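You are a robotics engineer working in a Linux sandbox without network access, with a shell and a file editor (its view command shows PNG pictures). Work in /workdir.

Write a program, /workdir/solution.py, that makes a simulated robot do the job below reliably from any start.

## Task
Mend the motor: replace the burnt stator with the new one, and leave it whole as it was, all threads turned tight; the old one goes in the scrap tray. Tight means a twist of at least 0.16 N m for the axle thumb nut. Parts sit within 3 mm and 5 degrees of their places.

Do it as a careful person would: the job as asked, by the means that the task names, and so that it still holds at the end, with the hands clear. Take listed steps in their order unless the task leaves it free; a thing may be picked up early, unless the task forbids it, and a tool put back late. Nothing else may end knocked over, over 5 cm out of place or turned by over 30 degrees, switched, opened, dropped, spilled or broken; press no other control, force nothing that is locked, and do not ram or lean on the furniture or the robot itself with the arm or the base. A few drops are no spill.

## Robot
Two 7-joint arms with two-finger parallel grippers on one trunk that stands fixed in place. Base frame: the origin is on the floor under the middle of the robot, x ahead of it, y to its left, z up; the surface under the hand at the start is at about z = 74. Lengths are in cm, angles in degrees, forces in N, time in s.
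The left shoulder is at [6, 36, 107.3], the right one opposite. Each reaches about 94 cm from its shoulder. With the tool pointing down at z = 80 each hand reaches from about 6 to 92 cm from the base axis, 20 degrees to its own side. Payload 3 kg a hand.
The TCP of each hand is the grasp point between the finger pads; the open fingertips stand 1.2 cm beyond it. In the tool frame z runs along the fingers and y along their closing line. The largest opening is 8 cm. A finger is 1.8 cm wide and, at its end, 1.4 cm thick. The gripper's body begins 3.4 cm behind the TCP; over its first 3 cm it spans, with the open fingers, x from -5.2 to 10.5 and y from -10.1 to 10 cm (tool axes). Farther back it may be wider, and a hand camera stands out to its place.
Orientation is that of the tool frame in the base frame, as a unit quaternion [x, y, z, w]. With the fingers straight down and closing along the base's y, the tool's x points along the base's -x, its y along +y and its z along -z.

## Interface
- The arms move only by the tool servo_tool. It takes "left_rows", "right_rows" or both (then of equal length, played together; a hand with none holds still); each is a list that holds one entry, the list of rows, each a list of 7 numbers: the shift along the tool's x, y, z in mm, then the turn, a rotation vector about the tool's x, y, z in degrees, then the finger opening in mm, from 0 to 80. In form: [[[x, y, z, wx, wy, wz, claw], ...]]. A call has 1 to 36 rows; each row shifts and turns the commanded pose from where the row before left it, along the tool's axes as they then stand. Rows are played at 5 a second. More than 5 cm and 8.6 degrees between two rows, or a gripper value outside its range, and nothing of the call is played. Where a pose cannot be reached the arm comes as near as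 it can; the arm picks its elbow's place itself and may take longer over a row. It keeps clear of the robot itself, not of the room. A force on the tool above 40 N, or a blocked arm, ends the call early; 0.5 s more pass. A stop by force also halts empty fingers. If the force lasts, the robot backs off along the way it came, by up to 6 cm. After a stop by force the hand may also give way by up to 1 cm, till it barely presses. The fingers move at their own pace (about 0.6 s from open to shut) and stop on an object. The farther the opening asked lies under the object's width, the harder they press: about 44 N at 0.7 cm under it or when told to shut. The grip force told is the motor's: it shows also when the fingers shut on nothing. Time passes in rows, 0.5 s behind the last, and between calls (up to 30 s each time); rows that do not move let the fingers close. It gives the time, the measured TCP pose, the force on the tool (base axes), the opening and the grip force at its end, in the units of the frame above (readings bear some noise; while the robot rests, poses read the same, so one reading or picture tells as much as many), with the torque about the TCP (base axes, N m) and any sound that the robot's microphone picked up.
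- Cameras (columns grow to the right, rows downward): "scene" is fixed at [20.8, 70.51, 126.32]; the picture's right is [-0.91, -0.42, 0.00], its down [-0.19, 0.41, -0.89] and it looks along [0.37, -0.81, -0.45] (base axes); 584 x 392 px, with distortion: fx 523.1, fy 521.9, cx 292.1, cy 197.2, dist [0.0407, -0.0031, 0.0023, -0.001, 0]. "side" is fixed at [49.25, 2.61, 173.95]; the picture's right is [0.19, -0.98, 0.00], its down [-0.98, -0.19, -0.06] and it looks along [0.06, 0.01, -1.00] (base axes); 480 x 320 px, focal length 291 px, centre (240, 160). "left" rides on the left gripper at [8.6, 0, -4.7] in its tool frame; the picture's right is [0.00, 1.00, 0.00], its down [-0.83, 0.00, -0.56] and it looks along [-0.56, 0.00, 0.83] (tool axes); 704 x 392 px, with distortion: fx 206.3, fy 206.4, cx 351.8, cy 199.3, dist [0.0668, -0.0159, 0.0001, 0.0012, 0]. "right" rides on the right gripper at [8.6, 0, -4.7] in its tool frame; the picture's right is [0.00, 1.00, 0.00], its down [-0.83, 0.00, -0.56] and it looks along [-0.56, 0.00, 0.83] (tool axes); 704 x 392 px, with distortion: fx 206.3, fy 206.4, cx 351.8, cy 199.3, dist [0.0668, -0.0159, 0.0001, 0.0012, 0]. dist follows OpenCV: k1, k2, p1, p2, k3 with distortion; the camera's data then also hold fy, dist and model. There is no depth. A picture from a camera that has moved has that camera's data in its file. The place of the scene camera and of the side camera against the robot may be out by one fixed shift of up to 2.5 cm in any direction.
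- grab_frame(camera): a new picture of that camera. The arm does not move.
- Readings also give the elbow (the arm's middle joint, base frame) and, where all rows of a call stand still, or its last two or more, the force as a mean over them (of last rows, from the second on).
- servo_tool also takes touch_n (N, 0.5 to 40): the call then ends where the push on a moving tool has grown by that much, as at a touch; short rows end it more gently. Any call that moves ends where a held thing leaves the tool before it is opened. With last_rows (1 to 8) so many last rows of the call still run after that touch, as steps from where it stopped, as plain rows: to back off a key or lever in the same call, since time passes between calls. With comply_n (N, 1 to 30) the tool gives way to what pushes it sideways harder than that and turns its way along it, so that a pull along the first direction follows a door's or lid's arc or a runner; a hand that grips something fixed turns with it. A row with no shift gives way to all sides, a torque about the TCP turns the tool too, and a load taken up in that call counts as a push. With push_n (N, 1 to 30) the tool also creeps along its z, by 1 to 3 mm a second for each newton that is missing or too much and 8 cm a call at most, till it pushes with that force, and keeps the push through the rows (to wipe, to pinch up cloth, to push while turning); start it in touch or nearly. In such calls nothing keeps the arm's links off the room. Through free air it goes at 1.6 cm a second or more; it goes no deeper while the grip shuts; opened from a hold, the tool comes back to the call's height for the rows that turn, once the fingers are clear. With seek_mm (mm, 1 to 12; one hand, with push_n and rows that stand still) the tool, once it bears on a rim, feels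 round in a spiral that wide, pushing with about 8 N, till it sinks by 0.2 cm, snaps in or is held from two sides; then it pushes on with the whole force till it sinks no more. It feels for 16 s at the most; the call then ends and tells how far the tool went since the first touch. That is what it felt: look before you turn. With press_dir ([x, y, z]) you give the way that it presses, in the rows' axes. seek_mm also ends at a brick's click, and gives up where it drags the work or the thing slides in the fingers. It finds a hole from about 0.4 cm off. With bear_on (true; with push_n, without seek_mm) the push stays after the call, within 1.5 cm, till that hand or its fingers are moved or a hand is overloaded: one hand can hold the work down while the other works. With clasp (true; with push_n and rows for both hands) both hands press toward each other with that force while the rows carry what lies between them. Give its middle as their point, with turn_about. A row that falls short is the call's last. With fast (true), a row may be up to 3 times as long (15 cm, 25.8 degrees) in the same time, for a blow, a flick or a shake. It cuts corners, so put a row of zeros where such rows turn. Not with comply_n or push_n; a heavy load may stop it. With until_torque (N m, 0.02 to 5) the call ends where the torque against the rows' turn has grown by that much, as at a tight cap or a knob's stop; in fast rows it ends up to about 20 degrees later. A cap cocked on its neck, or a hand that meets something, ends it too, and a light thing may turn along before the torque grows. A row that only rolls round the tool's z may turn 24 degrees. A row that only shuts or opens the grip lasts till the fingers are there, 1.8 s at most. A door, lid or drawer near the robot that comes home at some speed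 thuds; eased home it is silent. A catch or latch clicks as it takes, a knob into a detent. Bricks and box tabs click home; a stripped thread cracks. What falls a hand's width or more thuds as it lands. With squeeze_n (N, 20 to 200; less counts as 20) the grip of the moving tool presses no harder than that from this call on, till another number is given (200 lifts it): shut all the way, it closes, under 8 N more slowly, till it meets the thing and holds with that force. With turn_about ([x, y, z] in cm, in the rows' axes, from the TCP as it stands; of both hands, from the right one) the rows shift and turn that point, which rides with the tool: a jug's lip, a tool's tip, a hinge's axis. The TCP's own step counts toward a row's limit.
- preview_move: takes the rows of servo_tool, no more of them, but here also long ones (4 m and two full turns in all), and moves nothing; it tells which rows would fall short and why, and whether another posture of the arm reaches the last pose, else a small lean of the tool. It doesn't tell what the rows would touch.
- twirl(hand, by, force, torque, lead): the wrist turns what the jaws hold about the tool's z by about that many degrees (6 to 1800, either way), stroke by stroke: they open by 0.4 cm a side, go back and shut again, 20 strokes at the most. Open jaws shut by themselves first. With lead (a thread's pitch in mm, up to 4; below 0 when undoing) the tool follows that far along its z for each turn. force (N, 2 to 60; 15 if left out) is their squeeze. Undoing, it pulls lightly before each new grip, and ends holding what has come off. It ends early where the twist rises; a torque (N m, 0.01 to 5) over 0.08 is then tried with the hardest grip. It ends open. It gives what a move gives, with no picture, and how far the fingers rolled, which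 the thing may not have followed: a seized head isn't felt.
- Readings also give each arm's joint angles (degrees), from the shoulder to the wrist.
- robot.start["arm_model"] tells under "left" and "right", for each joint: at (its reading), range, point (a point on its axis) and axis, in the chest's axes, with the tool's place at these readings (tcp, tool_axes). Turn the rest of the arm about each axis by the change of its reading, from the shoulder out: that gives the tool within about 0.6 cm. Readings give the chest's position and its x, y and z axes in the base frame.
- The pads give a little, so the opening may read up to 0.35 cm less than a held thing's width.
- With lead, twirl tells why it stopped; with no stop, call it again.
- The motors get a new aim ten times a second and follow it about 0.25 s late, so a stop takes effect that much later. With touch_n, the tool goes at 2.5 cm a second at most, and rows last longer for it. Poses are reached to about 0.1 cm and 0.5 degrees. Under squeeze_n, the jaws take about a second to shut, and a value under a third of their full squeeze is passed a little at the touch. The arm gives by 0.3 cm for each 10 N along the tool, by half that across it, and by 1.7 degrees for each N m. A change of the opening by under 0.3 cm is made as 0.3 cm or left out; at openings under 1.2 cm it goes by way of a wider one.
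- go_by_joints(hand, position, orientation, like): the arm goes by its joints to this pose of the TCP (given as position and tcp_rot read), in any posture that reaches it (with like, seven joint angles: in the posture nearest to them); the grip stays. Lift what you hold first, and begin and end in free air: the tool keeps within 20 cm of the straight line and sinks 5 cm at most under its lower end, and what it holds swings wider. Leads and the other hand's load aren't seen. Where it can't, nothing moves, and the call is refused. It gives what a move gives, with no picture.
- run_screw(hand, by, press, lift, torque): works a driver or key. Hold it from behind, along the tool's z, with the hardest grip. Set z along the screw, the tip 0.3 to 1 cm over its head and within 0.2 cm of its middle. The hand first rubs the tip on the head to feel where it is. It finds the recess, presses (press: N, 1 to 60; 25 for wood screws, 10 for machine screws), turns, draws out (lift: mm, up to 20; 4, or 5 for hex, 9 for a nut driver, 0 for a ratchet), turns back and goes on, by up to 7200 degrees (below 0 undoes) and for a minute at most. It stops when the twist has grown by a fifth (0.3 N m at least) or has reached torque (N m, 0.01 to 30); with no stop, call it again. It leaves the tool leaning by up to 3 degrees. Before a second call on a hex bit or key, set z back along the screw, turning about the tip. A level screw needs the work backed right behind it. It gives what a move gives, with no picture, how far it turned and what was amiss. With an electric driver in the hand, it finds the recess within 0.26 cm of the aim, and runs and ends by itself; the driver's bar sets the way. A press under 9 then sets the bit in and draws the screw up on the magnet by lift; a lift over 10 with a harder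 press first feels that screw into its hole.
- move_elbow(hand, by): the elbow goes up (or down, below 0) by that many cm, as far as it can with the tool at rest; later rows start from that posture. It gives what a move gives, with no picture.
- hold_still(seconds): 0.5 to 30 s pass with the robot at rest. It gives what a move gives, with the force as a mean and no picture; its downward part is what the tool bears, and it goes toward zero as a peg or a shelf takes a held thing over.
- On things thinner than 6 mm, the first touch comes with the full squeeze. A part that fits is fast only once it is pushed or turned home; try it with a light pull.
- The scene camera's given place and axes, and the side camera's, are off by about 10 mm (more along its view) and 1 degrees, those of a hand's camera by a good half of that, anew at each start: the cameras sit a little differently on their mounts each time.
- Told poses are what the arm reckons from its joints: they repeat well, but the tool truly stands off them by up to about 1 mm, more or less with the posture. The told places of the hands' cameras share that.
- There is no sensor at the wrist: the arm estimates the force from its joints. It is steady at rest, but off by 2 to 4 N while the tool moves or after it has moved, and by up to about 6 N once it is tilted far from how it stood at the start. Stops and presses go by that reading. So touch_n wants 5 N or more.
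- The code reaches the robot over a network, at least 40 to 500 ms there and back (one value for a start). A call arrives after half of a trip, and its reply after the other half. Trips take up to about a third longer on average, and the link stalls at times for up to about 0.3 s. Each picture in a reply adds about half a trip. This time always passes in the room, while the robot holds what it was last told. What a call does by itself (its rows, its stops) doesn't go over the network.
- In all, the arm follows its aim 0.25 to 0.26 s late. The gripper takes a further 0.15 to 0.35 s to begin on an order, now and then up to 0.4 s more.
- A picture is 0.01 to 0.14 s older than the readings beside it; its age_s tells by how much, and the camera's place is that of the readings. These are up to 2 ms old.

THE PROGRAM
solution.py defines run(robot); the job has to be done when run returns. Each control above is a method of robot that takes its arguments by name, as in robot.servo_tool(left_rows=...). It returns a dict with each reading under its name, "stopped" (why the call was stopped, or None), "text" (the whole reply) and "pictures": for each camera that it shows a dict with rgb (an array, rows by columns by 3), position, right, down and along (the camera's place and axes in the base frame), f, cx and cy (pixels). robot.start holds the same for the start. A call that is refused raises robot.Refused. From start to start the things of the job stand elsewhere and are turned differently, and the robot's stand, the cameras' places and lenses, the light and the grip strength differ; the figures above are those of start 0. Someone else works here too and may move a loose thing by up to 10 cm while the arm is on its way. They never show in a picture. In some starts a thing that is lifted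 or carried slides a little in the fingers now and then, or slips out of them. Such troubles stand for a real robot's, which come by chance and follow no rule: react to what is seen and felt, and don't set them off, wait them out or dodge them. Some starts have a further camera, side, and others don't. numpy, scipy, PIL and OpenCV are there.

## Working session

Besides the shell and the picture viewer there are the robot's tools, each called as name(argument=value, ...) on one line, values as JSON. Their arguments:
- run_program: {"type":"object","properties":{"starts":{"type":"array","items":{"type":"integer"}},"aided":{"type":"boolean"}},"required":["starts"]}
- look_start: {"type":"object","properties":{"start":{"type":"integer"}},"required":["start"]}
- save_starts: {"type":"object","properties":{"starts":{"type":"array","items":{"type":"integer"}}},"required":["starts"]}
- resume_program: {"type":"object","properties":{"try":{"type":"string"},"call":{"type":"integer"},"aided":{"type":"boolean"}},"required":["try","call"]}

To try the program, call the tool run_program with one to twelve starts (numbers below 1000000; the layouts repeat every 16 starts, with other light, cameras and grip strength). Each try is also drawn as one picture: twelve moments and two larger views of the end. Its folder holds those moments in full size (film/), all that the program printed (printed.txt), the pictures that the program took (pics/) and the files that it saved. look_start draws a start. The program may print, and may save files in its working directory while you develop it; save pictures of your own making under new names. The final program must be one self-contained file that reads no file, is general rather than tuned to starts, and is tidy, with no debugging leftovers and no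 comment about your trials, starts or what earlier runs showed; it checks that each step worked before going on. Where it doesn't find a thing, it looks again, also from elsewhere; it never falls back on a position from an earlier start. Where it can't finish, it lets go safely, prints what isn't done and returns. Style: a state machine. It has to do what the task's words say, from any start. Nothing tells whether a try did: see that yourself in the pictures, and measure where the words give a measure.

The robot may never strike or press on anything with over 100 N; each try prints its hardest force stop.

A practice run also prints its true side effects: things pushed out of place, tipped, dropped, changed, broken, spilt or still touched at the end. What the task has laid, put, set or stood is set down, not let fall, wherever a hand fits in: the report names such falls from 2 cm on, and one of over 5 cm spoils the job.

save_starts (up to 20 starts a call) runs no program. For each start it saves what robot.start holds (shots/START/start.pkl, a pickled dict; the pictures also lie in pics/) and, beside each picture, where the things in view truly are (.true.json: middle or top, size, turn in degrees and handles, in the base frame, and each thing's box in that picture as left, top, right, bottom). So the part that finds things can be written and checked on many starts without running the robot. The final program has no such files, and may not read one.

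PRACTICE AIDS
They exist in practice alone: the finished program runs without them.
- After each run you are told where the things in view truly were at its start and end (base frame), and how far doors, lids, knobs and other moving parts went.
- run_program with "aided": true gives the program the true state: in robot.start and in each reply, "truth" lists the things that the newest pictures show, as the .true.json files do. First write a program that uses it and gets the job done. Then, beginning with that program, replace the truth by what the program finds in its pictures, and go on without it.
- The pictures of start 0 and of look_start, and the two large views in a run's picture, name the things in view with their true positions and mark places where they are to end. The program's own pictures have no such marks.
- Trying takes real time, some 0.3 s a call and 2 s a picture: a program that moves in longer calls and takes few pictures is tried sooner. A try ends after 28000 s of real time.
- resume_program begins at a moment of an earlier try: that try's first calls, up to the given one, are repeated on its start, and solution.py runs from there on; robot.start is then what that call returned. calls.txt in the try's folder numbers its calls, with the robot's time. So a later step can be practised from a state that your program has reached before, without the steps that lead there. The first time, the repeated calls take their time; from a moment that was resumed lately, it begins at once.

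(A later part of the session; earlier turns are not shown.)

View /workdir/tmp/a.png

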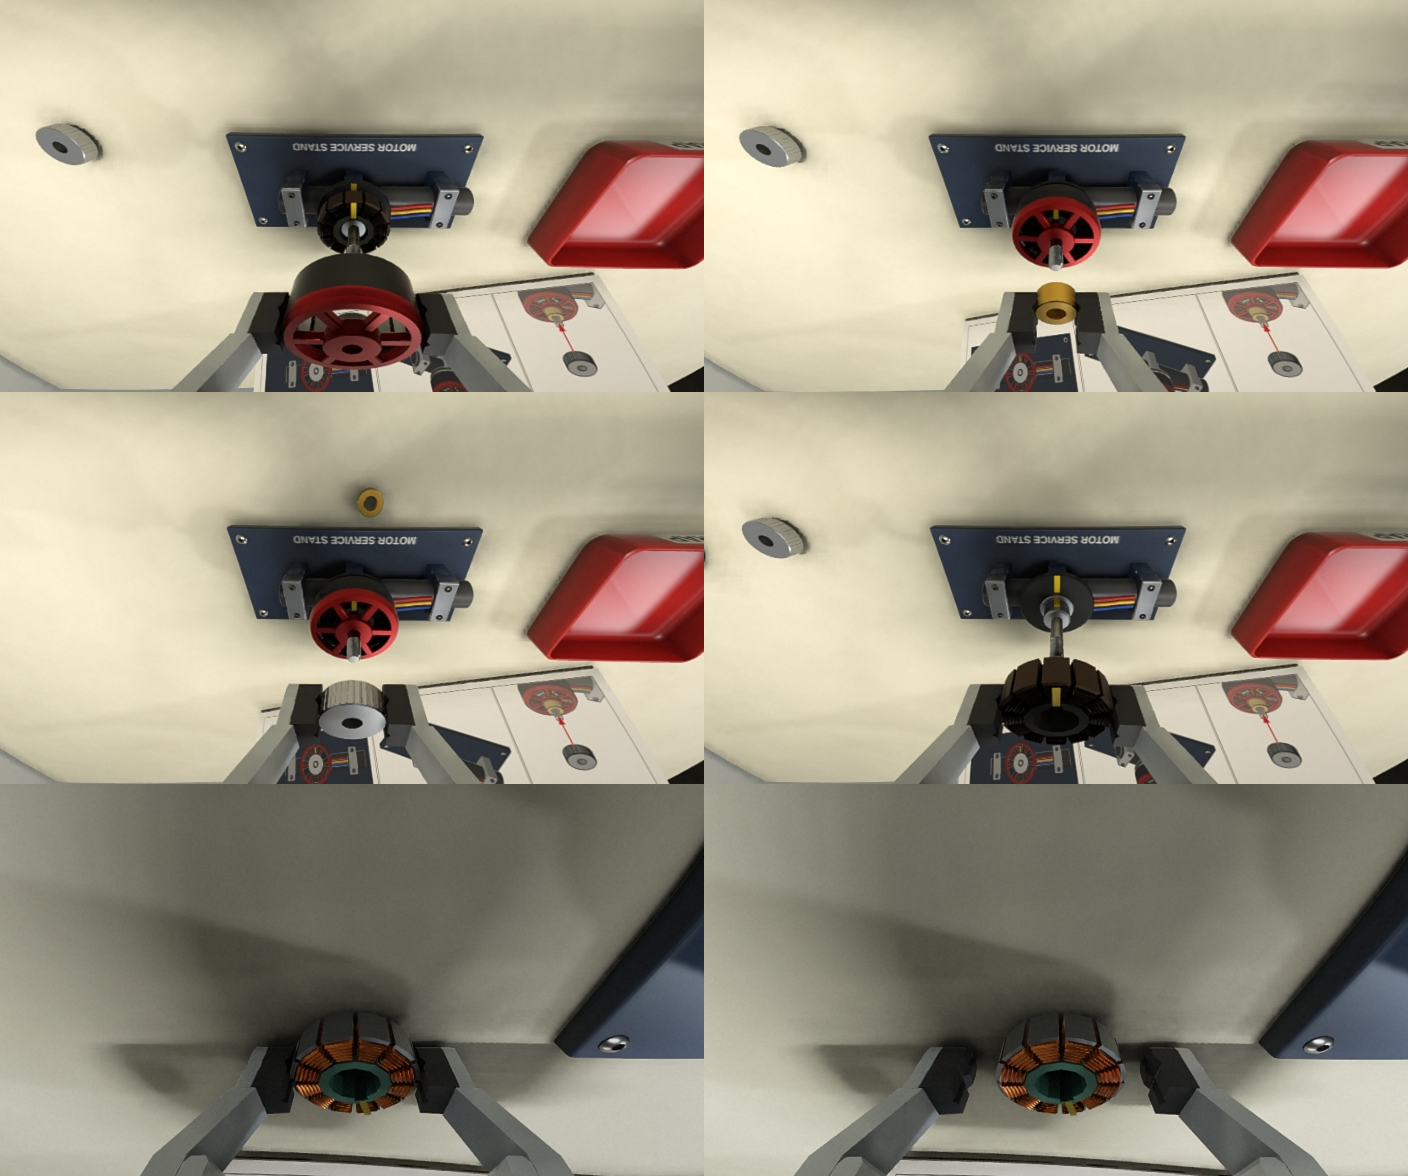

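```bash
cd /workdir; cat dev/e3.py dev/e4.py dev/e5.py dev/e6.py; for r in 004 005 006 007; do echo == $r; cut -c1-230 runs/${r}_start0/printed.txt | head -90; done
```

```text
def run(robot):
    a=Arm(robot,'right')
    T=truth(robot.start)
    m=np.array(T['axle thumb nut']['centre']); st=np.array(T['new stator']['centre'])
    x,y=m[:2]
    D=yawrot(0)
    a.move([x,y,90],yawrot(-70),claw=38); a.show()
    z=83.2
    a.move([x,y,z],step=1.5); a.show()
    for i in range(18):
        dz=1.25/2
        a.servo([[0,0,0,0,0,0,20]]+[[0,0,-dz/8,0,0,-22.5,20]]*8); a.show('turn%d'%i)
        if i>=12 or i==3:
            a.servo([[0,0,-2,0,0,0,20]]); a.show('   pull'); pt(a.snap('n%d'%i),['nut'])
            if abs(a.p[2]-a.cp[2])<0.07 and a.last['right_wrist_force'][2]>-2 and i>=14: break
            a.servo([[0,0,2,0,0,0,20]])
        a.servo([[0,0,0,0,0,0,36]]+[[0,0,0,0,0,22.5,36]]*8)
    a.move([x,y,88]); a.move(R=D); a.show('up'); pt(a.snap('nut_held'),['nut'])
    def put(px,py,zc,op):
        a.move([px,py,88]); a.move([px,py,zc+0.6]); a.show('pre')
        a.move([px,py,zc-0.3],step=0.1,touch_n=5); a.show('touch')
        a.grip(op); a.move([px,py,88]); 
    put(56,-22,75.3,45); pt(a.snap('nut_table'),['nut'])
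    a.move([x,y,88]); pt(a.snap('collar_on'),['collar'])
    a.move([x,y,82.35],claw=35,step=2); a.show(); pt(a.snap('collar_on2'),['collar']); a.grip(10); a.show('grip')
    a.move([x,y,83],step=0.2); a.show('lift')
    a.move([x,y,85],step=0.5); a.show('lift'); pt(a.snap('collar_held'),['collar'])
    a.move([x,y,88])
    put(62,-22,75.35,35); pt(a.snap('collar_table'),['collar'])
    a.move([x,y,88],claw=75); pt(a.snap('bell_on'),['bell'])
    a.move([x,y,80.4],step=2); a.show(); pt(a.snap('bell_on2'),['bell']); a.grip(45); a.show('grip')
    for k in range(6):
        a.move([x,y,80.4+0.3*(k+1)],step=0.1); a.show('lift')
    a.move([x,y,86],step=0.5); a.show('lift'); pt(a.snap('bell_held'),['bell','burnt'])
    a.move([x,y,88])
    put(62,-32,75.7,75); pt(a.snap('bell_table'),['bell'])
    a.move([x,y,88],claw=70); pt(a.snap('st_on'),['burnt'])
    a.move([x,y,80.15],step=2); a.show(); pt(a.snap('st_on2'),['burnt']); a.grip(35); a.show('grip')
    for k in range(4):
        a.move([x,y,80.15+0.3*(k+1)],step=0.1); a.show('lift')
    a.move([x,y,86],step=0.5); a.show('lift'); pt(a.snap('st_held'),['burnt'])
    a.move([x,y,88])
    put(67,23,75.75,60); pt(a.snap('st_tray'),['burnt'])
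    a.move([x,y,88],claw=80); a.snap('axle1')
    a.move([x,y,81]); a.snap('axle2')
    a.move([x,y,88]); a.move([x+7,y,87]); a.snap('axle3')
    a.move([st[0],st[1],88]); a.snap('new1')
    a.move([st[0]+7,st[1],79]); a.snap('new2')
    a.move([st[0],st[1],78]); a.snap('new3')
    a.move([st[0],st[1],88]); a.show('end')
def run(robot):
    a=Arm(robot,'right',35) if 'right_position' in robot.start else None
    x,y=65.5,-1.0
    def trial(dx,dy,dyaw,ztop,zend,name):
        a.move([x,y,ztop],yawrot(0)); a.move([x+dx,y+dy,ztop],yawrot(dyaw),tail=1)
        a.move([x+dx,y+dy,zend],step=0.15,touch_n=7); a.show('trial %s'%((dx,dy,dyaw),)); 
    for dx,dy,dyaw in [(0,0,0),(0.1,0,0),(0,0.1,0),(0.2,0,0),(0,0,3),(0,0,6),(0,0,12),(0,0,25)]:
        trial(dx,dy,dyaw,81.8,79.9,'burnt')
        if dyaw in(6,12): pt(a.snap('t%d'%dyaw),['burnt'])
    trial(0,0,0,81.8,79.9,'burnt'); pt(a.snap('t'),['burnt'])
    a.grip(70); a.move([x,y,88])
    # collar off the bell
    a.move([62,-31.9,88],claw=40); a.move([62,-31.9,77.6]); a.grip(10); a.show('collar'); a.move([62,-31.9,82]); pt(a.snap('collar_held'),['collar'])
    a.move([55,-26,80]); a.move([55,-26,75.8]); a.move([55,-26,75],step=0.1,touch_n=5); a.show('put'); a.grip(40); a.move([55,-26,80]); pt(a.snap('collar_t1'),['collar'])
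    a.move([62,-26,80]); pt(a.snap('collar_t2'),['collar'])
    a.move([62,-31.9,80],claw=78); a.snap('bell_t1'); a.move([62,-31.9,75.7]); a.grip(45); a.show('bell')
    a.move([62,-31.9,86]); a.move([x,y,86]); pt(a.snap('bell_held2'),['bell'])
    for dx,dy,dyaw in [(0.3,0,0),(0.2,0,0),(0,0.2,0),(0.1,0,0)]:
        trial(dx,dy,dyaw,83.5,82.2,'bell')
    trial(0,0,0,83.5,80.1,'bell'); pt(a.snap('t'),['bell'])
    a.grip(78); a.move([x,y,88]); pt(a.snap('bell_on'),['bell'])
    a.move([55,-26,88],claw=40); a.move([55,-26,75.35]); a.grip(10); a.show('collar'); a.move([55,-26,86]); a.move([x,y,86]); pt(a.snap('collar_held2'),['collar'])
    for dx,dy,dyaw in [(0.3,0,0),(0.2,0,0),(0,0.2,0),(0.1,0,0)]:
        trial(dx,dy,dyaw,84.7,83.2,'collar')
    trial(0,0,0,84.7,82.0,'collar'); pt(a.snap('t'),['collar'])
    a.grip(40); a.move([x,y,88]); pt(a.snap('collar_on'),['collar'])
    a.move([62,-22,88],claw=50); a.move([62,-22,80]); a.snap('nut_t1'); a.move([62,-22,75.35]); a.grip(15); a.show('nut'); a.move([62,-22,86]); a.move([x,y,86]); pt(a.snap('nut_held2'),['nut'])
    a.move([x,y,84.7]); a.move(R=yawrot(110)); a.move([x,y,83.5],step=0.1,touch_n=5); a.show('nut touch'); pt(a.snap('t'),['nut'])
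def run(robot):
    a=Arm(robot,'right',20)
    x,y=65.5,-1.0
    a.move([x,y,85.5],yawrot(110)); a.show('up'); pt(a.snap('t'),['nut'])
    a.move([x+0.05,y,84.5],yawrot(110),tail=1)
    a.move([x+0.05,y,83.5],step=0.1,touch_n=5); a.show('nut touch'); pt(a.snap('t'),['nut'])
    a.move([x,y,a.p[2]-0.15]); a.show('preload')
    for i in range(17):
        a.servo([[0,0,0,0,0,0,20]]); y0=a.cR; m0=a.last['right_moment'][2]
        a.servo([[0,0,0.1 if k<6 else 0,0,0,22.5,20] for k in range(8)],until_torque=0.1); a.show('turn%d'%i); st=a.last['stopped']
        if i<5 or i>10 or st: pt(a.snap('t'),['nut'])
        if i in (1,2,3):
            a.servo([[0,0,-3,0,0,0,20]]); a.show('   pull'); a.servo([[0,0,3,0,0,0,20]])
        M=a.cR.as_matrix(); yaw=np.degrees(np.arctan2(-M[1,0],-M[0,0]))
        a.servo([[0,0,0,0,0,0,36]]+[[0,0,0,0,0,round((yaw-110)/8,1),36]]*8)
        if st and i>10: break
    for tq in (0.2,0.3):
        a.move([x,y,83.2],yawrot(100))
        a.last=robot.twirl(hand='right',by=90,force=20,lead=1.25,torque=tq); a.claw=a.last['right_finger_gap']*10; a.sync(); a.show('twirl'); print(a.last['stopped']); pt(a.snap('t'),['nut'])
    a.move([x,y,83.2],yawrot(0)); a.grip(10); a.last=robot.hold_still(seconds=1); a.show('still')
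    for i in range(12):
        a.servo([[0,0,0,0,0,-1,10]]+[[0,0,0,0,0,0,10]]*2); a.show('undo')
    pt(a.snap('t'),['nut'])
def run(robot):
    a=Arm(robot,'right',10)
    x,y=65.5,-1.0
    a.grip(36); a.move([x,y,83.45],yawrot(110))
    for i in range(4):
        a.servo([[0,0,0,0,0,0,20]]+[[0,0,0.1 if k<6 else 0,0,0,22.5,20] for k in range(8)]); a.show('turn%d'%i)
        pt(a.snap('t'),['nut'])
        a.servo([[0,0,0,0,0,0,36]]+[[0,0,0,0,0,-22.5,36]]*8)
    for tq in (0.2,0.2,0.3,0.45):
        a.move([x,y,83.2],yawrot(100))
        a.last=robot.twirl(hand='right',by=170,force=20,lead=1.25,torque=tq); a.claw=a.last['right_finger_gap']*10; a.sync(); a.show('twirl %s'%tq); print(a.last['text'].split('\n')[-4:]); pt(a.snap('t'),['nut'])
    a.move([x,y,83.2],yawrot(60)); a.grip(10); a.last=robot.hold_still(seconds=1); a.show('still')
    for i in range(22):
        a.servo([[0,0,0,0,0,5,10]]+[[0,0,0,0,0,0,10]]*2); a.show('do')
        if i%3==2: pt(a.snap('t'),['nut'])
    pt(a.snap('t'),['nut'])
== 004
 t 2.6 p [65.52, -0.93, 90.04] e [0.02 0.07 0.04] yaw -70.3 tilt [-0.16 -0.03] F [0.2, -0.4, 1.2] M [-0.24, -0.18, -0.03] gap 3.76 0.0 J7 100.9  
 t 4.6 p [65.51, -0.95, 83.25] e [0.01 0.05 0.05] yaw -70.0 tilt [-0.09  0.07] F [1.3, 0.3, 0.9] M [-0.14, 0.04, -0.16] gap 3.76 0.0 J7 100.5  
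turn0 t 7.9 p [65.54, -1.02, 83.32] e [ 0.04 -0.02  0.06] yaw 110.2 tilt [-0.07 -0.09] F [3.1, -3.0, 0.8] M [0.01, 0.23, -0.15] gap 2.54 34.4 J7 -61.9  
turn1 t 14.1 p [65.54, -1.03, 83.39] e [ 0.04 -0.03  0.06] yaw 110.3 tilt [ 0.12 -0.22] F [1.2, -2.8, 1.7] M [-0.09, 0.0, -0.09] gap 2.54 35.0 J7 -62.5  
turn2 t 20.3 p [65.53, -1.02, 83.48] e [ 0.03 -0.02  0.09] yaw 110.3 tilt [ 0.03 -0.16] F [1.2, -2.4, 0.4] M [-0.35, 0.0, -0.06] gap 2.54 34.7 J7 -62.6  
turn3 t 26.4 p [65.52, -1.03, 83.57] e [ 0.02 -0.03  0.12] yaw 110.4 tilt [ 0.19 -0.13] F [3.6, -2.8, 0.8] M [-0.13, 0.3, -0.12] gap 2.52 33.8 J7 -62.5  
   pull t 27.6 p [65.52, -1.03, 83.57] e [ 0.02 -0.03 -0.08] yaw 110.4 tilt [ 0.09 -0.07] F [5.7, -2.1, -3.6] M [-0.08, 0.34, -0.14] gap 2.52 34.5 J7 -62.6  
      axle thumb nut [65.5, -1.0, 82.8] -91.0 0 [82.2, 83.5]
turn4 t 35.9 p [65.52, -1.05, 83.64] e [ 0.02 -0.05  0.13] yaw 110.4 tilt [ 0.03 -0.16] F [1.7, -4.0, 1.0] M [-0.04, 0.11, -0.2] gap 2.52 34.3 J7 -62.6  
turn5 t 42.4 p [65.52, -1.05, 83.7] e [ 0.02 -0.05  0.12] yaw 110.4 tilt [ 0.12 -0.22] F [2.1, -3.5, 0.1] M [-0.07, 0.03, -0.05] gap 2.52 34.2 J7 -62.5  
turn6 t 48.7 p [65.54, -1.04, 83.8] e [ 0.04 -0.04  0.16] yaw 110.2 tilt [-0.07 -0.09] F [0.8, -1.6, 0.5] M [-0.12, 0.09, -0.11] gap 2.52 34.4 J7 -62.3  
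turn7 t 55.2 p [65.53, -1.02, 83.85] e [ 0.03 -0.02  0.15] yaw 110.2 tilt [-0.09  0.07] F [1.5, -2.3, 2.0] M [-0.09, 0.14, 0.01] gap 2.52 34.4 J7 -62.2  
turn8 t 61.9 p [65.54, -1.05, 83.97] e [ 0.04 -0.05  0.21] yaw 110.4 tilt [ 0. -0.] F [1.1, -3.5, 0.8] M [-0.31, -0.12, -0.14] gap 2.52 34.4 J7 -62.1  
turn9 t 68.2 p [65.53, -1.03, 84.01] e [ 0.03 -0.03  0.18] yaw 110.5 tilt [ 0.03 -0.16] F [2.8, -2.8, 0.3] M [-0.02, 0.13, 0.05] gap 2.52 34.8 J7 -62.1  
turn10 t 74.4 p [65.52, -1.06, 84.13] e [ 0.02 -0.06  0.24] yaw 110.4 tilt [ 0.09 -0.07] F [1.2, -1.3, 1.3] M [-0.19, -0.06, -0.09] gap 2.52 35.0 J7 -62.1  
turn11 t 80.5 p [65.54, -1.05, 84.16] e [ 0.04 -0.05  0.21] yaw 110.2 tilt [ 0.03 -0.16] F [0.7, -0.9, 0.9] M [-0.05, -0.06, -0.04] gap 2.52 34.7 J7 -62.0  
turn12 t 86.7 p [65.52, -1.0, 84.26] e [0.02 0.   0.25] yaw 110.0 tilt [-0.16 -0.03] F [0.9, -0.8, 0.7] M [-0.41, 0.1, -0.11] gap 2.54 30.5 J7 -61.9  
   pull t 87.8 p [65.46, -0.9, 84.5] e [-0.04  0.1   0.29] yaw 110.1 tilt [ 0. -0.] F [1.3, -1.1, 1.1] M [-0.12, 0.0, -0.29] gap 2.54 30.6 J7 -62.0  
      axle thumb nut [65.4, -0.9, 83.6] 88.0 0 [83.0, 84.3]
turn13 t 96.1 p [65.51, -0.98, 84.36] e [0.01 0.02 0.28] yaw 110.0 tilt [-0.03  0.16] F [1.8, 1.6, 1.1] M [-0.36, 0.18, -0.12] gap 2.52 34.5 J7 -61.9  
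   pull t 97.2 p [65.49, -0.97, 84.58] e [-0.01  0.03  0.3 ] yaw 109.7 tilt [-0.03  0.16] F [1.0, -0.4, 1.1] M [-0.01, 0.11, -0.13] gap 2.52 34.1 J7 -61.8  
      axle thumb nut [65.5, -1.0, 83.6] -92.0 0 [83.0, 84.3]
turn14 t 105.3 p [65.53, -1.0, 84.4] e [0.03 0.   0.26] yaw 110.4 tilt [ 0.19 -0.13] F [1.8, -1.3, 0.9] M [-0.02, -0.03, -0.22] gap 2.52 30.5 J7 -61.9  
   pull t 106.5 p [65.46, -0.93, 84.62] e [-0.04  0.07  0.28] yaw 110.0 tilt [ 0.09 -0.07] F [0.7, -0.5, 1.6] M [-0.08, -0.05, -0.02] gap 2.52 29.9 J7 -61.6  
      axle thumb nut [65.4, -0.9, 83.6] 88.0 0 [82.9, 84.3]
turn15 t 114.8 p [65.5, -0.99, 84.52] e [0.   0.01 0.32] yaw 110.0 tilt [ 0.19 -0.13] F [-0.8, 1.3, 1.6] M [-0.22, -0.05, -0.13] gap 2.52 34.5 J7 -61.8  
   pull t 115.9 p [65.5, -1.01, 84.7] e [ 0.   -0.01  0.3 ] yaw 109.8 tilt [ 0.19 -0.13] F [0.6, 0.3, 1.2] M [0.0, 0.19, -0.35] gap 2.52 33.8 J7 -61.7  
      axle thumb nut [65.5, -1.0, 83.6] -91.0 0 [82.9, 84.2]
turn16 t 124.1 p [65.51, -1.0, 84.58] e [0.01 0.   0.32] yaw 110.0 tilt [0.16 0.03] F [1.8, -0.2, 1.5] M [-0.08, 0.14, -0.13] gap 2.52 30.3 J7 -62.0  
   pull t 125.3 p [65.51, -0.99, 84.75] e [0.01 0.01 0.29] yaw 110.0 tilt [0.16 0.03] F [2.1, 0.5, 1.6] M [-0.03, 0.2, -0.22] gap 2.52 30.4 J7 -62.0  
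      axle thumb nut [65.5, -1.0, 83.5] 88.0 0 [82.9, 84.2]
turn17 t 133.5 p [65.53, -1.02, 84.64] e [ 0.03 -0.02  0.31] yaw 110.1 tilt [-0.06  0.32] F [1.6, -1.0, 3.2] M [-0.07, 0.17, -0.16] gap 2.52 30.0 J7 -62.2  
   pull t 134.7 p [65.49, -0.95, 84.88] e [-0.01  0.05  0.35] yaw 110.1 tilt [0.16 0.03] F [1.2, -1.2, 1.6] M [0.11, -0.05, -0.18] gap 2.52 29.1 J7 -62.1  
      axle thumb nut [65.5, -0.9, 83.6] -92.0 0 [82.9, 84.2]
up t 144.2 p [65.52, -1.02, 88.31] e [ 0.02 -0.02  0.31] yaw 0.0 tilt [-0.11  0.23] F [0.5, 0.1, 2.5] M [0.03, 0.06, -0.16] gap 3.62 0.0 J7 36.4  
      axle thumb nut [65.5, -1.0, 83.3] -92.0 0 [82.7, 84.0]
pre t 149.3 p [55.95, -21.94, 76.19] e [-0.05  0.06  0.29] yaw -0.1 tilt [0.   0.23] F [1.8, -1.2, 1.5] M [0.08, 0.07, 0.0] gap 3.62 0.0 J7 24.8  
touch t 152.0 p [55.97, -22.0, 75.34] e [-0.03  0.    0.34] yaw -0.1 tilt [0.   0.23] F [-0.1, 0.5, 0.6] M [0.01, -0.03, -0.07] gap 3.62 0.1 J7 25.0  
      axle thumb nut [65.5, -1.0, 83.3] -92.0 0 [82.7, 84.0]
      brass collar [65.5, -1.0, 81.5] -90.0 0 [81.0, 81.9]
 t 160.7 p [65.49, -0.92, 82.67] e [-0.01  0.08  0.32] yaw -0.1 tilt [0.   0.23] F [0.8, -1.1, 1.1] M [0.21, 0.08, 0.02] gap 3.52 0.1 J7 37.7  
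      brass collar [65.5, -1.0, 81.5] -90.0 0 [81.0, 81.9]
grip t 163.0 p [65.48, -0.97, 82.66] e [-0.02  0.03  0.31] yaw -0.1 tilt [0.   0.23] F [0.5, -1.4, 0.4] M [0.27, 0.13, -0.11] gap 2.72 44.1 J7 37.7  
lift t 164.8 p [65.45, -0.94, 83.38] e [-0.05  0.06  0.38] yaw -0.1 tilt [0.   0.23] F [0.5, -1.1, 0.8] M [-0.1, 0.0, -0.19] gap 2.72 43.3 J7 37.5  
lift t 166.6 p [65.47, -0.95, 85.37] e [-0.03  0.05  0.37] yaw -0.1 tilt [0.   0.23] F [0.4, 1.4, 1.3] M [-0.04, -0.03, -0.14] gap 2.72 44.7 J7 37.3  
      brass collar [65.5, -1.0, 81.5] -90.0 0 [81.0, 81.9]
pre t 172.8 p [62.03, -21.89, 76.29] e [0.03 0.11 0.34] yaw -0.0 tilt [0.11 0.11] F [-1.2, 0.5, 2.3] M [-0.15, -0.36, -0.11] gap 2.72 43.9 J7 22.5  
touch t 175.6 p [61.97, -21.94, 75.39] e [-0.03  0.06  0.34] yaw -0.0 tilt [0.   0.11] F [0.9, -0.1, 0.8] M [0.07, 0.21, 0.07] gap 2.72 43.9 J7 22.6  
      brass collar [65.5, -1.0, 81.5] -90.0 0 [81.0, 81.9]
      motor bell [65.5, -1.0, 79.9] -90.0 0 [78.7, 81.0]
 t 184.9 p [65.48, -0.94, 80.69] e [-0.02  0.06  0.29] yaw -0.0 tilt [-0.11  0.  ] F [3.3, 0.2, 0.8] M [0.0, 0.4, -0.02] gap 7.5 0.2 J7 38.6  
      motor bell [65.5, -1.0, 79.9] -90.0 0 [78.7, 81.0]
grip t 187.4 p [65.48, -1.02, 80.72] e [-0.02 -0.02  0.32] yaw -0.1 tilt [-0.11  0.  ] F [1.9, -1.7, 0.6] M [-0.3, 0.33, -0.06] gap 5.7 43.8 J7 38.6  
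lift t 189.0 p [65.48, -1.02, 80.72] e [-0.02 -0.02  0.02] yaw -0.1 tilt [-0.11  0.  ] F [4.2, 1.5, -6.6] M [-0.29, 0.31, -0.08] gap 5.7 44.1 J7 38.6  
lift t 190.6 p [65.5, -0.98, 81.38] e [0.   0.02 0.38] yaw -0.1 tilt [0.   0.11] F [0.9, 0.1, -1.2] M [0.17, 0.01, -0.09] gap 5.7 43.5 J7 38.4  ['heard: pop']
lift t 192.1 p [65.48, -1.0, 81.63] e [-0.02  0.    0.33] yaw -0.1 tilt [0.   0.11] F [1.2, -0.2, -1.2] M [0.18, -0.13, -0.14] gap 5.7 44.1 J7 38.4  
lift t 193.7 p [65.47, -0.98, 81.89] e [-0.03  0.02  0.29] yaw -0.1 tilt [0.   0.11] F [0.0, 0.5, -0.4] M [-0.1, -0.04, -0.28] gap 5.7 44.2 J7 38.4  
lift t 195.3 p [65.48, -0.98, 82.25] e [-0.02  0.02  0.35] yaw -0.0 tilt [0.   0.11] F [1.9, 0.4, 0.1] M [-0.04, 0.18, -0.14] gap 5.7 43.6 J7 38.3  
lift t 196.8 p [65.47, -0.97, 82.52] e [-0.03  0.03  0.32] yaw -0.0 tilt [0.   0.11] F [1.6, 0.9, -0.3] M [-0.06, 0.14, -0.34] gap 5.7 44.1 J7 38.3  
lift t 199.4 p [65.47, -0.99, 86.41] e [-0.03  0.01  0.41] yaw -0.0 tilt [0.   0.11] F [1.8, 0.7, -1.3] M [-0.06, 0.01, -0.19] gap 5.7 43.6 J7 37.7  
      motor bell [65.5, -1.0, 85.5] -90.0 0 [84.4, 86.7]
      burnt stator [65.5, -1.0, 79.5] -90.0 0 [78.8, 80.2]
pre t 205.8 p [62.0, -31.91, 76.69] e [0.   0.09 0.39] yaw -0.0 tilt [0. 0.] F [-0.8, 0.4, -1.2] M [0.05, 0.02, -0.13] gap 5.7 44.1 J7 11.9  
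< truncated lines 182-225 >
...31] e [ 0.18 -0.07 -0.04] yaw -0.1 tilt [-0.11  0.11] F [0.8, 0.8, 0.1] M [-0.16, 0.18, -0.15] gap 1.68 29.4 J7 16.6  
      brass collar [65.2, -1.0, 85.1] -101.0 0 [84.6, 85.5]
trial (0.3, 0, 0) t 362.7 p [65.83, -1.0, 83.21] e [0.03 0.   0.01] yaw -0.1 tilt [ 0.46 -0.23] F [1.2, 0.2, 0.7] M [-0.25, 0.23, 0.07] gap 1.68 30.0 J7 35.6  
trial (0.2, 0, 0) t 368.2 p [65.75, -1.0, 83.23] e [0.05 0.   0.03] yaw -0.1 tilt [ 0.46 -0.23] F [1.7, -0.7, 1.6] M [0.03, 0.32, 0.11] gap 1.68 30.0 J7 35.6  
trial (0, 0.2, 0) t 373.7 p [65.61, -0.9, 84.21] e [0. 0. 0.] yaw -0.2 tilt [ 0.46 -0.23] F [3.0, -1.9, 2.5] M [0.03, 0.35, 0.0] gap 1.6 43.1 J7 35.7 stopped in row 7 (right hand): the force on the tool changed by as much as was a
trial (0.1, 0, 0) t 379.3 p [65.63, -0.99, 83.3] e [0.03 0.01 0.1 ] yaw 0.3 tilt [-0.23 -0.  ] F [4.6, -0.5, 1.3] M [0.08, 0.15, 0.13] gap 1.6 43.4 J7 34.8  
trial (0, 0, 0) t 384.1 p [65.43, -0.86, 84.34] e [0. 0. 0.] yaw 0.3 tilt [-0.34 -0.  ] F [0.6, 0.7, 2.1] M [-0.13, 0.24, 0.04] gap 1.6 43.4 J7 34.8 stopped in row 6 (right hand): the force on the tool changed by as much as was as
      brass collar [65.2, -0.9, 83.4] -111.0 0 [83.0, 83.9]
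      brass collar [59.2, 0.1, 74.4] -14.0 180 [74.0, 74.9]
nut t 396.1 p [62.01, -22.07, 75.26] e [ 0.01 -0.07 -0.09] yaw 0.3 tilt [-0.23 -0.  ] F [1.5, 1.1, 0.8] M [-0.25, 0.3, -0.04] gap 2.7 43.8 J7 18.0  
      axle thumb nut [65.5, -1.1, 85.4] -95.0 0 [84.8, 86.1]
nut touch t 408.6 p [65.54, -1.06, 83.94] e [0. 0. 0.] yaw 109.7 tilt [0.13 0.19] F [1.0, 0.0, 2.0] M [-0.16, 0.06, 0.04] gap 2.7 43.9 J7 -64.9 stopped in row 9 (right hand): the force on the tool changed by as much as was asked; 
      axle thumb nut [65.5, -1.0, 83.3] 14.0 0 [82.7, 84.0]
== 006
up t 89.0 p [65.55, -1.11, 85.45] e [ 0.05 -0.11 -0.05] yaw 110.0 tilt [ 0. -0.] F [1.8, -0.2, 1.9] M [0.0, 0.21, -0.29] gap 2.54 30.5 J7 -62.3  
      axle thumb nut [65.5, -1.1, 84.6] 88.0 0 [83.9, 85.2]
nut touch t 93.4 p [65.54, -1.06, 84.23] e [0. 0. 0.] yaw 110.0 tilt [ 0. -0.] F [0.0, 0.4, 1.2] M [-0.13, -0.02, -0.08] gap 2.54 30.0 J7 -62.0 stopped in row 6 (right hand): the force on the tool changed by as much as was asked; 
      axle thumb nut [65.5, -1.0, 83.3] 88.0 0 [82.7, 84.0]
preload t 95.3 p [65.54, -1.06, 84.23] e [ 0.04 -0.06  0.15] yaw 110.0 tilt [ 0. -0.] F [-0.3, -0.7, 3.3] M [-0.09, 0.01, -0.08] gap 2.54 29.7 J7 -62.0  
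turn0 t 97.7 p [65.54, -1.06, 84.23] e [0. 0. 0.] yaw 102.3 tilt [ 0. -0.] F [1.8, -2.2, 1.8] M [0.05, 0.06, -0.02] gap 2.54 30.2 J7 -55.2 stopped in row 2 (right hand): the torque grew by the amount asked; the commanded pose is n
      axle thumb nut [65.5, -1.0, 83.3] 80.0 0 [82.7, 84.0]
turn1 t 105.8 p [65.5, -0.97, 84.15] e [-0.04  0.09 -0.02] yaw -70.4 tilt [0. 0.] F [-0.8, 3.9, 1.4] M [-0.06, 0.01, -0.32] gap 2.52 35.8 J7 101.2  
      axle thumb nut [65.5, -1.0, 83.3] -93.0 0 [82.6, 83.9]
   pull t 107.7 p [65.5, -0.97, 84.15] e [-0.04  0.09 -0.32] yaw -70.4 tilt [0. 0.] F [1.4, 5.6, -4.2] M [-0.05, -0.02, -0.32] gap 2.52 36.3 J7 101.2  
turn2 t 116.9 p [65.49, -0.97, 84.03] e [-0.05  0.09 -0.08] yaw -70.4 tilt [0.04 0.25] F [0.5, 4.9, 0.3] M [0.06, 0.0, -0.16] gap 2.52 34.7 J7 101.0  
      axle thumb nut [65.5, -1.0, 83.2] 86.0 0 [82.6, 83.9]
   pull t 118.8 p [65.49, -0.97, 84.03] e [-0.05  0.09 -0.38] yaw -70.4 tilt [0.04 0.25] F [3.7, 5.7, -5.9] M [0.11, -0.05, -0.16] gap 2.52 34.4 J7 101.0  
turn3 t 128.1 p [65.5, -0.99, 83.99] e [-0.04  0.07 -0.06] yaw -70.6 tilt [0.07 0.09] F [-1.2, 4.3, 1.3] M [-0.06, 0.02, -0.2] gap 2.52 34.1 J7 101.1  
      axle thumb nut [65.5, -1.0, 83.2] -94.0 0 [82.5, 83.8]
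   pull t 130.0 p [65.5, -0.99, 83.99] e [-0.04  0.07 -0.36] yaw -70.6 tilt [-0.03  0.16] F [1.0, 6.9, -4.1] M [-0.04, 0.0, -0.21] gap 2.52 34.3 J7 101.1  
turn4 t 139.6 p [65.48, -0.93, 83.94] e [-0.06  0.13 -0.05] yaw -70.3 tilt [-0.03  0.16] F [-2.1, 5.5, 1.5] M [-0.28, 0.04, -0.09] gap 2.52 34.4 J7 100.0  
      axle thumb nut [65.5, -1.0, 83.1] 87.0 0 [82.4, 83.7]
turn5 t 146.6 p [65.54, -1.07, 83.94] e [0. 0. 0.] yaw 106.9 tilt [-0.02  0.16] F [1.1, -0.4, 1.0] M [-0.07, 0.05, -0.2] gap 2.52 34.0 J7 -60.9 stopped in row 2 (right hand): the torque grew by the amount asked; the commanded pose
      axle thumb nut [65.5, -1.0, 83.1] 84.0 0 [82.4, 83.7]
turn6 t 153.4 p [65.53, -1.06, 83.96] e [0. 0. 0.] yaw 106.4 tilt [0.05 0.25] F [1.2, 0.1, 1.8] M [0.11, -0.01, -0.03] gap 2.52 34.6 J7 -60.5 stopped in row 2 (right hand): the torque grew by the amount asked; the commanded pose i
      axle thumb nut [65.5, -1.0, 83.1] 85.0 0 [82.4, 83.7]
turn7 t 160.6 p [65.53, -1.01, 84.0] e [0. 0. 0.] yaw 75.0 tilt [0.2 0.3] F [1.6, -1.5, 0.7] M [0.04, 0.07, -0.09] gap 2.52 34.3 J7 -32.2 stopped in row 3 (right hand): the torque grew by the amount asked; the commanded pose is no
      axle thumb nut [65.5, -1.0, 83.1] 53.0 0 [82.4, 83.7]
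turn8 t 168.9 p [65.51, -1.02, 83.92] e [-0.02 -0.01 -0.02] yaw -69.9 tilt [0.17 0.44] F [0.5, -0.6, 0.1] M [-0.04, 0.08, 0.02] gap 2.62 43.2 J7 97.6  
turn9 t 175.2 p [65.52, -1.02, 83.9] e [0. 0. 0.] yaw 98.8 tilt [0.04 0.57] F [1.2, 0.9, 2.0] M [0.0, -0.05, -0.06] gap 2.62 43.0 J7 -54.3 stopped in row 2 (right hand): the torque grew by the amount asked; the commanded pose is n
      axle thumb nut [65.5, -1.0, 83.0] -140.0 0 [82.4, 83.7]
turn10 t 183.2 p [65.49, -0.99, 83.78] e [-0.03  0.03 -0.06] yaw -69.9 tilt [0.23 0.54] F [2.2, 0.6, 0.8] M [0.12, 0.28, 0.03] gap 2.52 34.6 J7 97.2  
turn11 t 191.0 p [65.5, -0.96, 83.77] e [-0.02  0.06 -0.01] yaw -70.0 tilt [0.17 0.44] F [1.4, 1.1, 2.0] M [-0.08, 0.18, 0.02] gap 2.52 30.6 J7 97.5  
      axle thumb nut [65.5, -1.0, 82.9] -137.0 0 [82.2, 83.5]
turn12 t 198.0 p [65.53, -1.05, 83.77] e [0. 0. 0.] yaw 105.3 tilt [-0.16  0.55] F [1.7, 3.4, 2.1] M [-0.35, 0.08, -0.08] gap 2.52 30.1 J7 -60.4 stopped in row 2 (right hand): the torque grew by the amount asked; the commanded pos
      axle thumb nut [65.5, -1.0, 82.9] -142.0 0 [82.2, 83.5]
twirl t 212.4 p [65.54, -1.0, 83.13] e [0. 0. 0.] yaw 10.0 tilt [-0.09 -0.24] F [-0.1, 0.1, 1.2] M [-0.11, -0.12, -0.03] gap 4.08 0.1 J7 24.6  ['fingers rolled: 90.0', 'strokes: 2']
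None
      axle thumb nut [65.5, -1.0, 82.9] 124.0 0 [82.2, 83.5]
twirl t 225.4 p [65.54, -0.99, 83.15] e [0. 0. 0.] yaw 9.9 tilt [ 0.24 -0.09] F [0.6, 0.4, 1.1] M [-0.01, 0.12, -0.1] gap 4.06 0.0 J7 24.5  ['fingers rolled: 90.0', 'strokes: 2']
None
      axle thumb nut [65.5, -1.0, 82.8] 33.0 0 [82.2, 83.5]
still t 231.2 p [65.53, -0.99, 83.26] e [0.03 0.01 0.06] yaw -0.0 tilt [0.   0.34] F [-0.5, -2.6, 1.8] M [0.01, 0.01, -0.05] gap 2.64 43.8 J7 33.1  
undo t 232.7 p [65.53, -0.99, 83.26] e [0.03 0.01 0.06] yaw 1.0 tilt [-0.    0.34] F [0.4, -0.5, 1.4] M [-0.18, -0.06, -0.11] gap 2.64 43.6 J7 32.1  
undo t 234.3 p [65.53, -0.99, 83.26] e [0.03 0.01 0.06] yaw 1.9 tilt [-0.    0.23] F [0.6, -0.2, 2.2] M [0.02, -0.05, -0.04] gap 2.64 44.0 J7 31.3  
undo t 235.9 p [65.53, -0.99, 83.26] e [0.03 0.01 0.06] yaw 3.0 tilt [-0.01  0.23] F [0.6, 1.1, 1.9] M [-0.05, -0.08, 0.03] gap 2.64 43.9 J7 30.4  
undo t 237.5 p [65.53, -0.99, 83.26] e [0.03 0.01 0.06] yaw 4.0 tilt [-0.01  0.23] F [0.9, 0.9, 0.7] M [-0.1, 0.12, -0.12] gap 2.64 43.8 J7 29.5  
undo t 239.0 p [65.53, -0.99, 83.26] e [0.03 0.01 0.06] yaw 5.0 tilt [-0.01  0.23] F [0.3, 0.5, 0.6] M [-0.1, 0.03, -0.15] gap 2.64 44.1 J7 28.6  
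undo t 240.6 p [65.53, -0.99, 83.26] e [0.03 0.01 0.06] yaw 5.8 tilt [-0.01  0.23] F [0.3, 1.3, -0.6] M [0.0, 0.06, -0.26] gap 2.64 44.3 J7 27.7  
undo t 242.3 p [65.53, -0.99, 83.26] e [0.03 0.01 0.06] yaw 6.9 tilt [-0.01  0.23] F [0.7, -0.4, 0.6] M [0.23, -0.05, -0.06] gap 2.64 44.4 J7 26.8  
undo t 243.8 p [65.53, -0.99, 83.26] e [0.03 0.01 0.06] yaw 7.9 tilt [-0.02  0.23] F [0.8, -0.4, 2.0] M [-0.03, 0.1, 0.05] gap 2.64 44.2 J7 26.0  
undo t 245.4 p [65.53, -0.99, 83.26] e [0.03 0.01 0.06] yaw 8.8 tilt [-0.02  0.23] F [-0.2, -1.0, 2.1] M [0.07, 0.01, -0.18] gap 2.64 44.3 J7 25.1  
undo t 247.0 p [65.53, -0.99, 83.26] e [0.03 0.01 0.06] yaw 9.9 tilt [-0.02  0.23] F [1.0, 0.6, 1.4] M [-0.2, 0.16, 0.07] gap 2.64 43.8 J7 24.2  
undo t 248.6 p [65.53, -0.99, 83.26] e [0.03 0.01 0.06] yaw 10.8 tilt [-0.02  0.23] F [1.4, 1.5, -0.1] M [-0.19, 0.26, -0.08] gap 2.64 43.8 J7 23.3  
undo t 250.1 p [65.53, -0.99, 83.27] e [0.03 0.01 0.07] yaw 11.8 tilt [-0.02  0.23] F [1.1, 1.0, 0.1] M [-0.17, 0.23, -0.11] gap 2.64 44.2 J7 22.4  
      axle thumb nut [65.5, -1.0, 82.8] 44.0 0 [82.2, 83.5]
== 007
turn0 t 258.4 p [65.53, -1.03, 83.32] e [ 0.03 -0.03 -0.07] yaw -70.0 tilt [-0.09  0.07] F [1.8, -1.9, 0.9] M [-0.16, -0.06, 0.09] gap 2.54 34.3 J7 95.6  
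      axle thumb nut [65.5, -1.0, 82.8] -136.0 0 [82.1, 83.4]
turn1 t 266.1 p [65.5, -1.0, 83.26] e [-0.    0.   -0.07] yaw -69.6 tilt [-0.19  0.13] F [-0.2, 0.8, 1.3] M [-0.04, 0.02, -0.03] gap 2.54 34.7 J7 95.0  
      axle thumb nut [65.5, -1.0, 82.7] 44.0 0 [82.0, 83.4]
turn2 t 273.9 p [65.53, -1.06, 83.23] e [ 0.03 -0.06 -0.04] yaw -69.8 tilt [-0.09  0.07] F [3.1, -2.4, 2.1] M [-0.1, -0.04, 0.01] gap 2.54 34.2 J7 95.0  
      axle thumb nut [65.5, -1.0, 82.6] -137.0 0 [82.0, 83.3]
turn3 t 281.9 p [65.46, -0.91, 83.22] e [-0.04  0.09  0.01] yaw -69.7 tilt [-0.09  0.07] F [0.6, 0.3, 0.9] M [0.04, -0.11, -0.25] gap 2.54 35.0 J7 94.8  
      axle thumb nut [65.5, -1.0, 82.6] 87.0 0 [81.9, 83.2]
twirl 0.2 t 300.0 p [65.51, -0.9, 83.24] e [0. 0. 0.] yaw 98.0 tilt [ 0.01 -0.16] F [1.8, -0.6, 0.0] M [-0.13, 0.05, -0.18] gap 4.2 0.0 J7 -55.7 the twist at the wrist rose to the torque asked for ['fingers rolled: 1.0', 'strokes:
['chest axes: [[1.0, 0.0, 0.0], [0.0, 1.0, 0.0], [0.0, 0.0, 1.0]]', 'fingers rolled: 1.0', 'strokes: 2', 'stopped: the twist at the wrist rose to the torque asked for']
      axle thumb nut [65.5, -1.0, 82.6] 87.0 0 [81.9, 83.2]
twirl 0.2 t 315.1 p [65.52, -1.05, 83.21] e [0. 0. 0.] yaw 96.8 tilt [-0.08 -0.09] F [0.3, 0.3, 1.3] M [-0.13, 0.13, 0.03] gap 4.22 0.1 J7 -54.8 the twist at the wrist rose to the torque asked for ['fingers rolled: 2.0', 'strokes:
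['chest axes: [[1.0, 0.0, 0.0], [0.0, 1.0, 0.0], [0.0, 0.0, 1.0]]', 'fingers rolled: 2.0', 'strokes: 2', 'stopped: the twist at the wrist rose to the torque asked for']
      axle thumb nut [65.5, -1.0, 82.6] 87.0 0 [81.9, 83.2]
twirl 0.3 t 334.3 p [65.5, -1.03, 83.13] e [0. 0. 0.] yaw 61.1 tilt [0. 0.] F [1.0, -0.4, 1.3] M [-0.05, 0.09, -0.04] gap 4.2 0.1 J7 -22.7 the twist at the wrist rose to the torque asked for ['fingers rolled: 70.0', 'strokes: 2']
['chest axes: [[1.0, 0.0, 0.0], [0.0, 1.0, 0.0], [0.0, 0.0, 1.0]]', 'fingers rolled: 70.0', 'strokes: 2', 'stopped: the twist at the wrist rose to the torque asked for']
      axle thumb nut [65.5, -1.0, 82.6] 87.0 0 [81.9, 83.2]
twirl 0.45 t 348.4 p [65.55, -0.99, 83.27] e [0. 0. 0.] yaw -70.3 tilt [-0.25  0.04] F [1.2, 2.0, -0.2] M [-0.07, -0.06, -0.14] gap 4.16 0.0 J7 95.0  ['fingers rolled: 170.0', 'strokes: 2']
['chest position: [-0.01, 0.0, 107.29]', 'chest axes: [[1.0, 0.0, 0.0], [0.0, 1.0, 0.0], [0.0, 0.0, 1.0]]', 'fingers rolled: 170.0', 'strokes: 2']
      axle thumb nut [65.5, -1.0, 82.6] 87.0 0 [81.9, 83.2]
still t 357.4 p [65.52, -1.0, 83.2] e [ 0.03  0.   -0.  ] yaw 60.6 tilt [ 0.27 -0.24] F [1.5, 0.4, 1.9] M [-0.17, 0.09, 0.19] gap 2.56 44.1 J7 -22.0  
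do t 358.9 p [65.51, -1.02, 83.2] e [ 0.02 -0.02 -0.  ] yaw 56.5 tilt [0.05 0.16] F [-0.3, 0.1, 1.0] M [0.0, -0.1, 0.47] gap 2.62 44.2 J7 -18.7  
do t 360.5 p [65.51, -1.0, 83.2] e [ 0.02  0.   -0.  ] yaw 51.1 tilt [0.1  0.05] F [1.3, -0.4, 1.0] M [0.07, 0.05, 0.47] gap 2.68 43.9 J7 -13.8  
do t 362.1 p [65.5, -1.01, 83.2] e [ 0.01 -0.01 -0.  ] yaw 46.1 tilt [0.06 0.15] F [1.2, 0.2, 1.0] M [-0.01, 0.27, 0.15] gap 2.7 44.0 J7 -9.3  
      axle thumb nut [65.5, -1.0, 82.6] 87.0 0 [81.9, 83.2]
do t 364.4 p [65.51, -1.0, 83.19] e [ 0.02  0.   -0.01] yaw 40.9 tilt [-0.04  0.11] F [1.4, -0.7, 0.9] M [0.01, 0.13, -0.01] gap 2.72 44.0 J7 -4.6  
do t 366.0 p [65.5, -1.01, 83.19] e [ 0.01 -0.01 -0.01] yaw 35.6 tilt [0.07 0.14] F [0.9, -1.0, 1.2] M [0.21, 0.12, 0.13] gap 2.68 43.6 J7 0.0  
do t 367.6 p [65.5, -1.01, 83.19] e [ 0.01 -0.01 -0.01] yaw 30.3 tilt [0.11 0.03] F [1.1, -0.1, 0.8] M [-0.04, 0.27, 0.05] gap 2.64 44.3 J7 4.9  
      axle thumb nut [65.5, -1.0, 82.6] 87.0 0 [81.9, 83.2]
do t 369.9 p [65.49, -1.02, 83.2] e [-0.   -0.02 -0.  ] yaw 25.0 tilt [0.11 0.02] F [1.1, 0.9, 0.1] M [-0.16, 0.16, -0.05] gap 2.58 44.7 J7 9.7  
do t 371.5 p [65.49, -1.01, 83.2] e [-0.   -0.01 -0.  ] yaw 20.8 tilt [0.11 0.02] F [1.2, 0.6, 1.5] M [-0.2, 0.22, 0.17] gap 2.52 43.6 J7 13.5  
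do t 373.1 p [65.49, -1.01, 83.2] e [-0.   -0.01 -0.  ] yaw 16.6 tilt [0.11 0.02] F [0.6, -1.3, 2.8] M [0.01, 0.36, 0.53] gap 2.56 44.2 J7 17.3  
      axle thumb nut [65.5, -1.0, 82.6] 87.0 0 [81.9, 83.2]
do t 375.4 p [65.5, -1.01, 83.2] e [ 0.01 -0.01 -0.  ] yaw 11.1 tilt [0.23 0.02] F [1.0, 0.4, 0.9] M [-0.05, 0.09, 0.44] gap 2.64 43.8 J7 22.2  
do t 377.0 p [65.49, -1.01, 83.19] e [-0.   -0.01 -0.01] yaw 6.3 tilt [0.34 0.02] F [1.4, 1.3, 1.2] M [-0.22, 0.22, 0.37] gap 2.68 43.8 J7 26.5  
do t 378.5 p [65.49, -1.01, 83.19] e [-0.   -0.01 -0.01] yaw 0.9 tilt [0.23 0.12] F [1.1, 0.6, 0.1] M [0.12, 0.17, 0.34] gap 2.7 44.4 J7 31.3  
      axle thumb nut [65.5, -1.0, 82.6] 87.0 0 [81.9, 83.2]
do t 380.8 p [65.48, -1.0, 83.19] e [-0.01  0.   -0.01] yaw -4.2 tilt [0.35 0.1 ] F [1.4, 0.9, 1.5] M [-0.11, 0.14, 0.25] gap 2.72 43.7 J7 35.9  
do t 382.4 p [65.49, -1.0, 83.19] e [-0.    0.   -0.01] yaw -9.6 tilt [0.35 0.09] F [0.9, 0.6, 0.9] M [-0.17, 0.15, 0.0] gap 2.68 44.1 J7 40.9  
do t 384.0 p [65.49, -1.0, 83.19] e [-0.    0.   -0.01] yaw -14.7 tilt [ 0.34 -0.04] F [1.3, -0.8, 0.3] M [0.09, 0.26, -0.03] gap 2.64 43.8 J7 45.5  
      axle thumb nut [65.5, -1.0, 82.6] 87.0 0 [81.9, 83.2]
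do t 386.3 p [65.49, -1.0, 83.19] e [-0.    0.   -0.01] yaw -19.7 tilt [ 0.34 -0.06] F [0.6, 1.5, 0.4] M [-0.16, 0.1, -0.16] gap 2.58 44.4 J7 50.0  
do t 387.9 p [65.49, -1.0, 83.19] e [-0.    0.   -0.01] yaw -24.2 tilt [ 0.34 -0.07] F [0.7, -0.5, 1.3] M [-0.09, 0.38, 0.01] gap 2.52 44.0 J7 54.0  
do t 389.5 p [65.47, -0.98, 83.19] e [-0.02  0.02 -0.01] yaw -28.2 tilt [ 0.31 -0.19] F [1.7, 0.5, 0.1] M [-0.08, 0.06, 0.67] gap 2.56 44.0 J7 57.6  
      axle thumb nut [65.5, -1.0, 82.6] 87.0 0 [81.9, 83.2]
do t 391.8 p [65.49, -0.99, 83.19] e [-0.    0.01 -0.01] yaw -33.6 tilt [ 0.44 -0.13] F [0.7, -0.5, 1.7] M [0.17, 0.03, 0.28] gap 2.64 44.5 J7 62.4  
do t 393.4 p [65.47, -0.97, 83.19] e [-0.02  0.03 -0.01] yaw -39.0 tilt [ 0.36 -0.01] F [1.9, -0.6, -0.1] M [-0.06, 0.15, 0.38] gap 2.68 44.1 J7 67.3  
do t 395.0 p [65.47, -0.94, 83.19] e [-0.02  0.06 -0.01] yaw -44.2 tilt [ 0.11 -0.04] F [0.3, 3.4, 2.1] M [-0.16, 0.21, 0.32] gap 2.7 43.6 J7 71.8  
      axle thumb nut [65.5, -1.0, 82.6] 87.0 0 [81.9, 83.2]
do t 397.2 p [65.52, -0.99, 83.19] e [ 0.03  0.01 -0.01] yaw -49.2 tilt [ 0.31 -0.14] F [3.7, -1.3, 1.2] M [-0.12, 0.36, 0.11] gap 2.72 44.5 J7 76.4  
      axle thumb nut [65.5, -1.0, 82.6] 87.0 0 [81.9, 83.2]
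```

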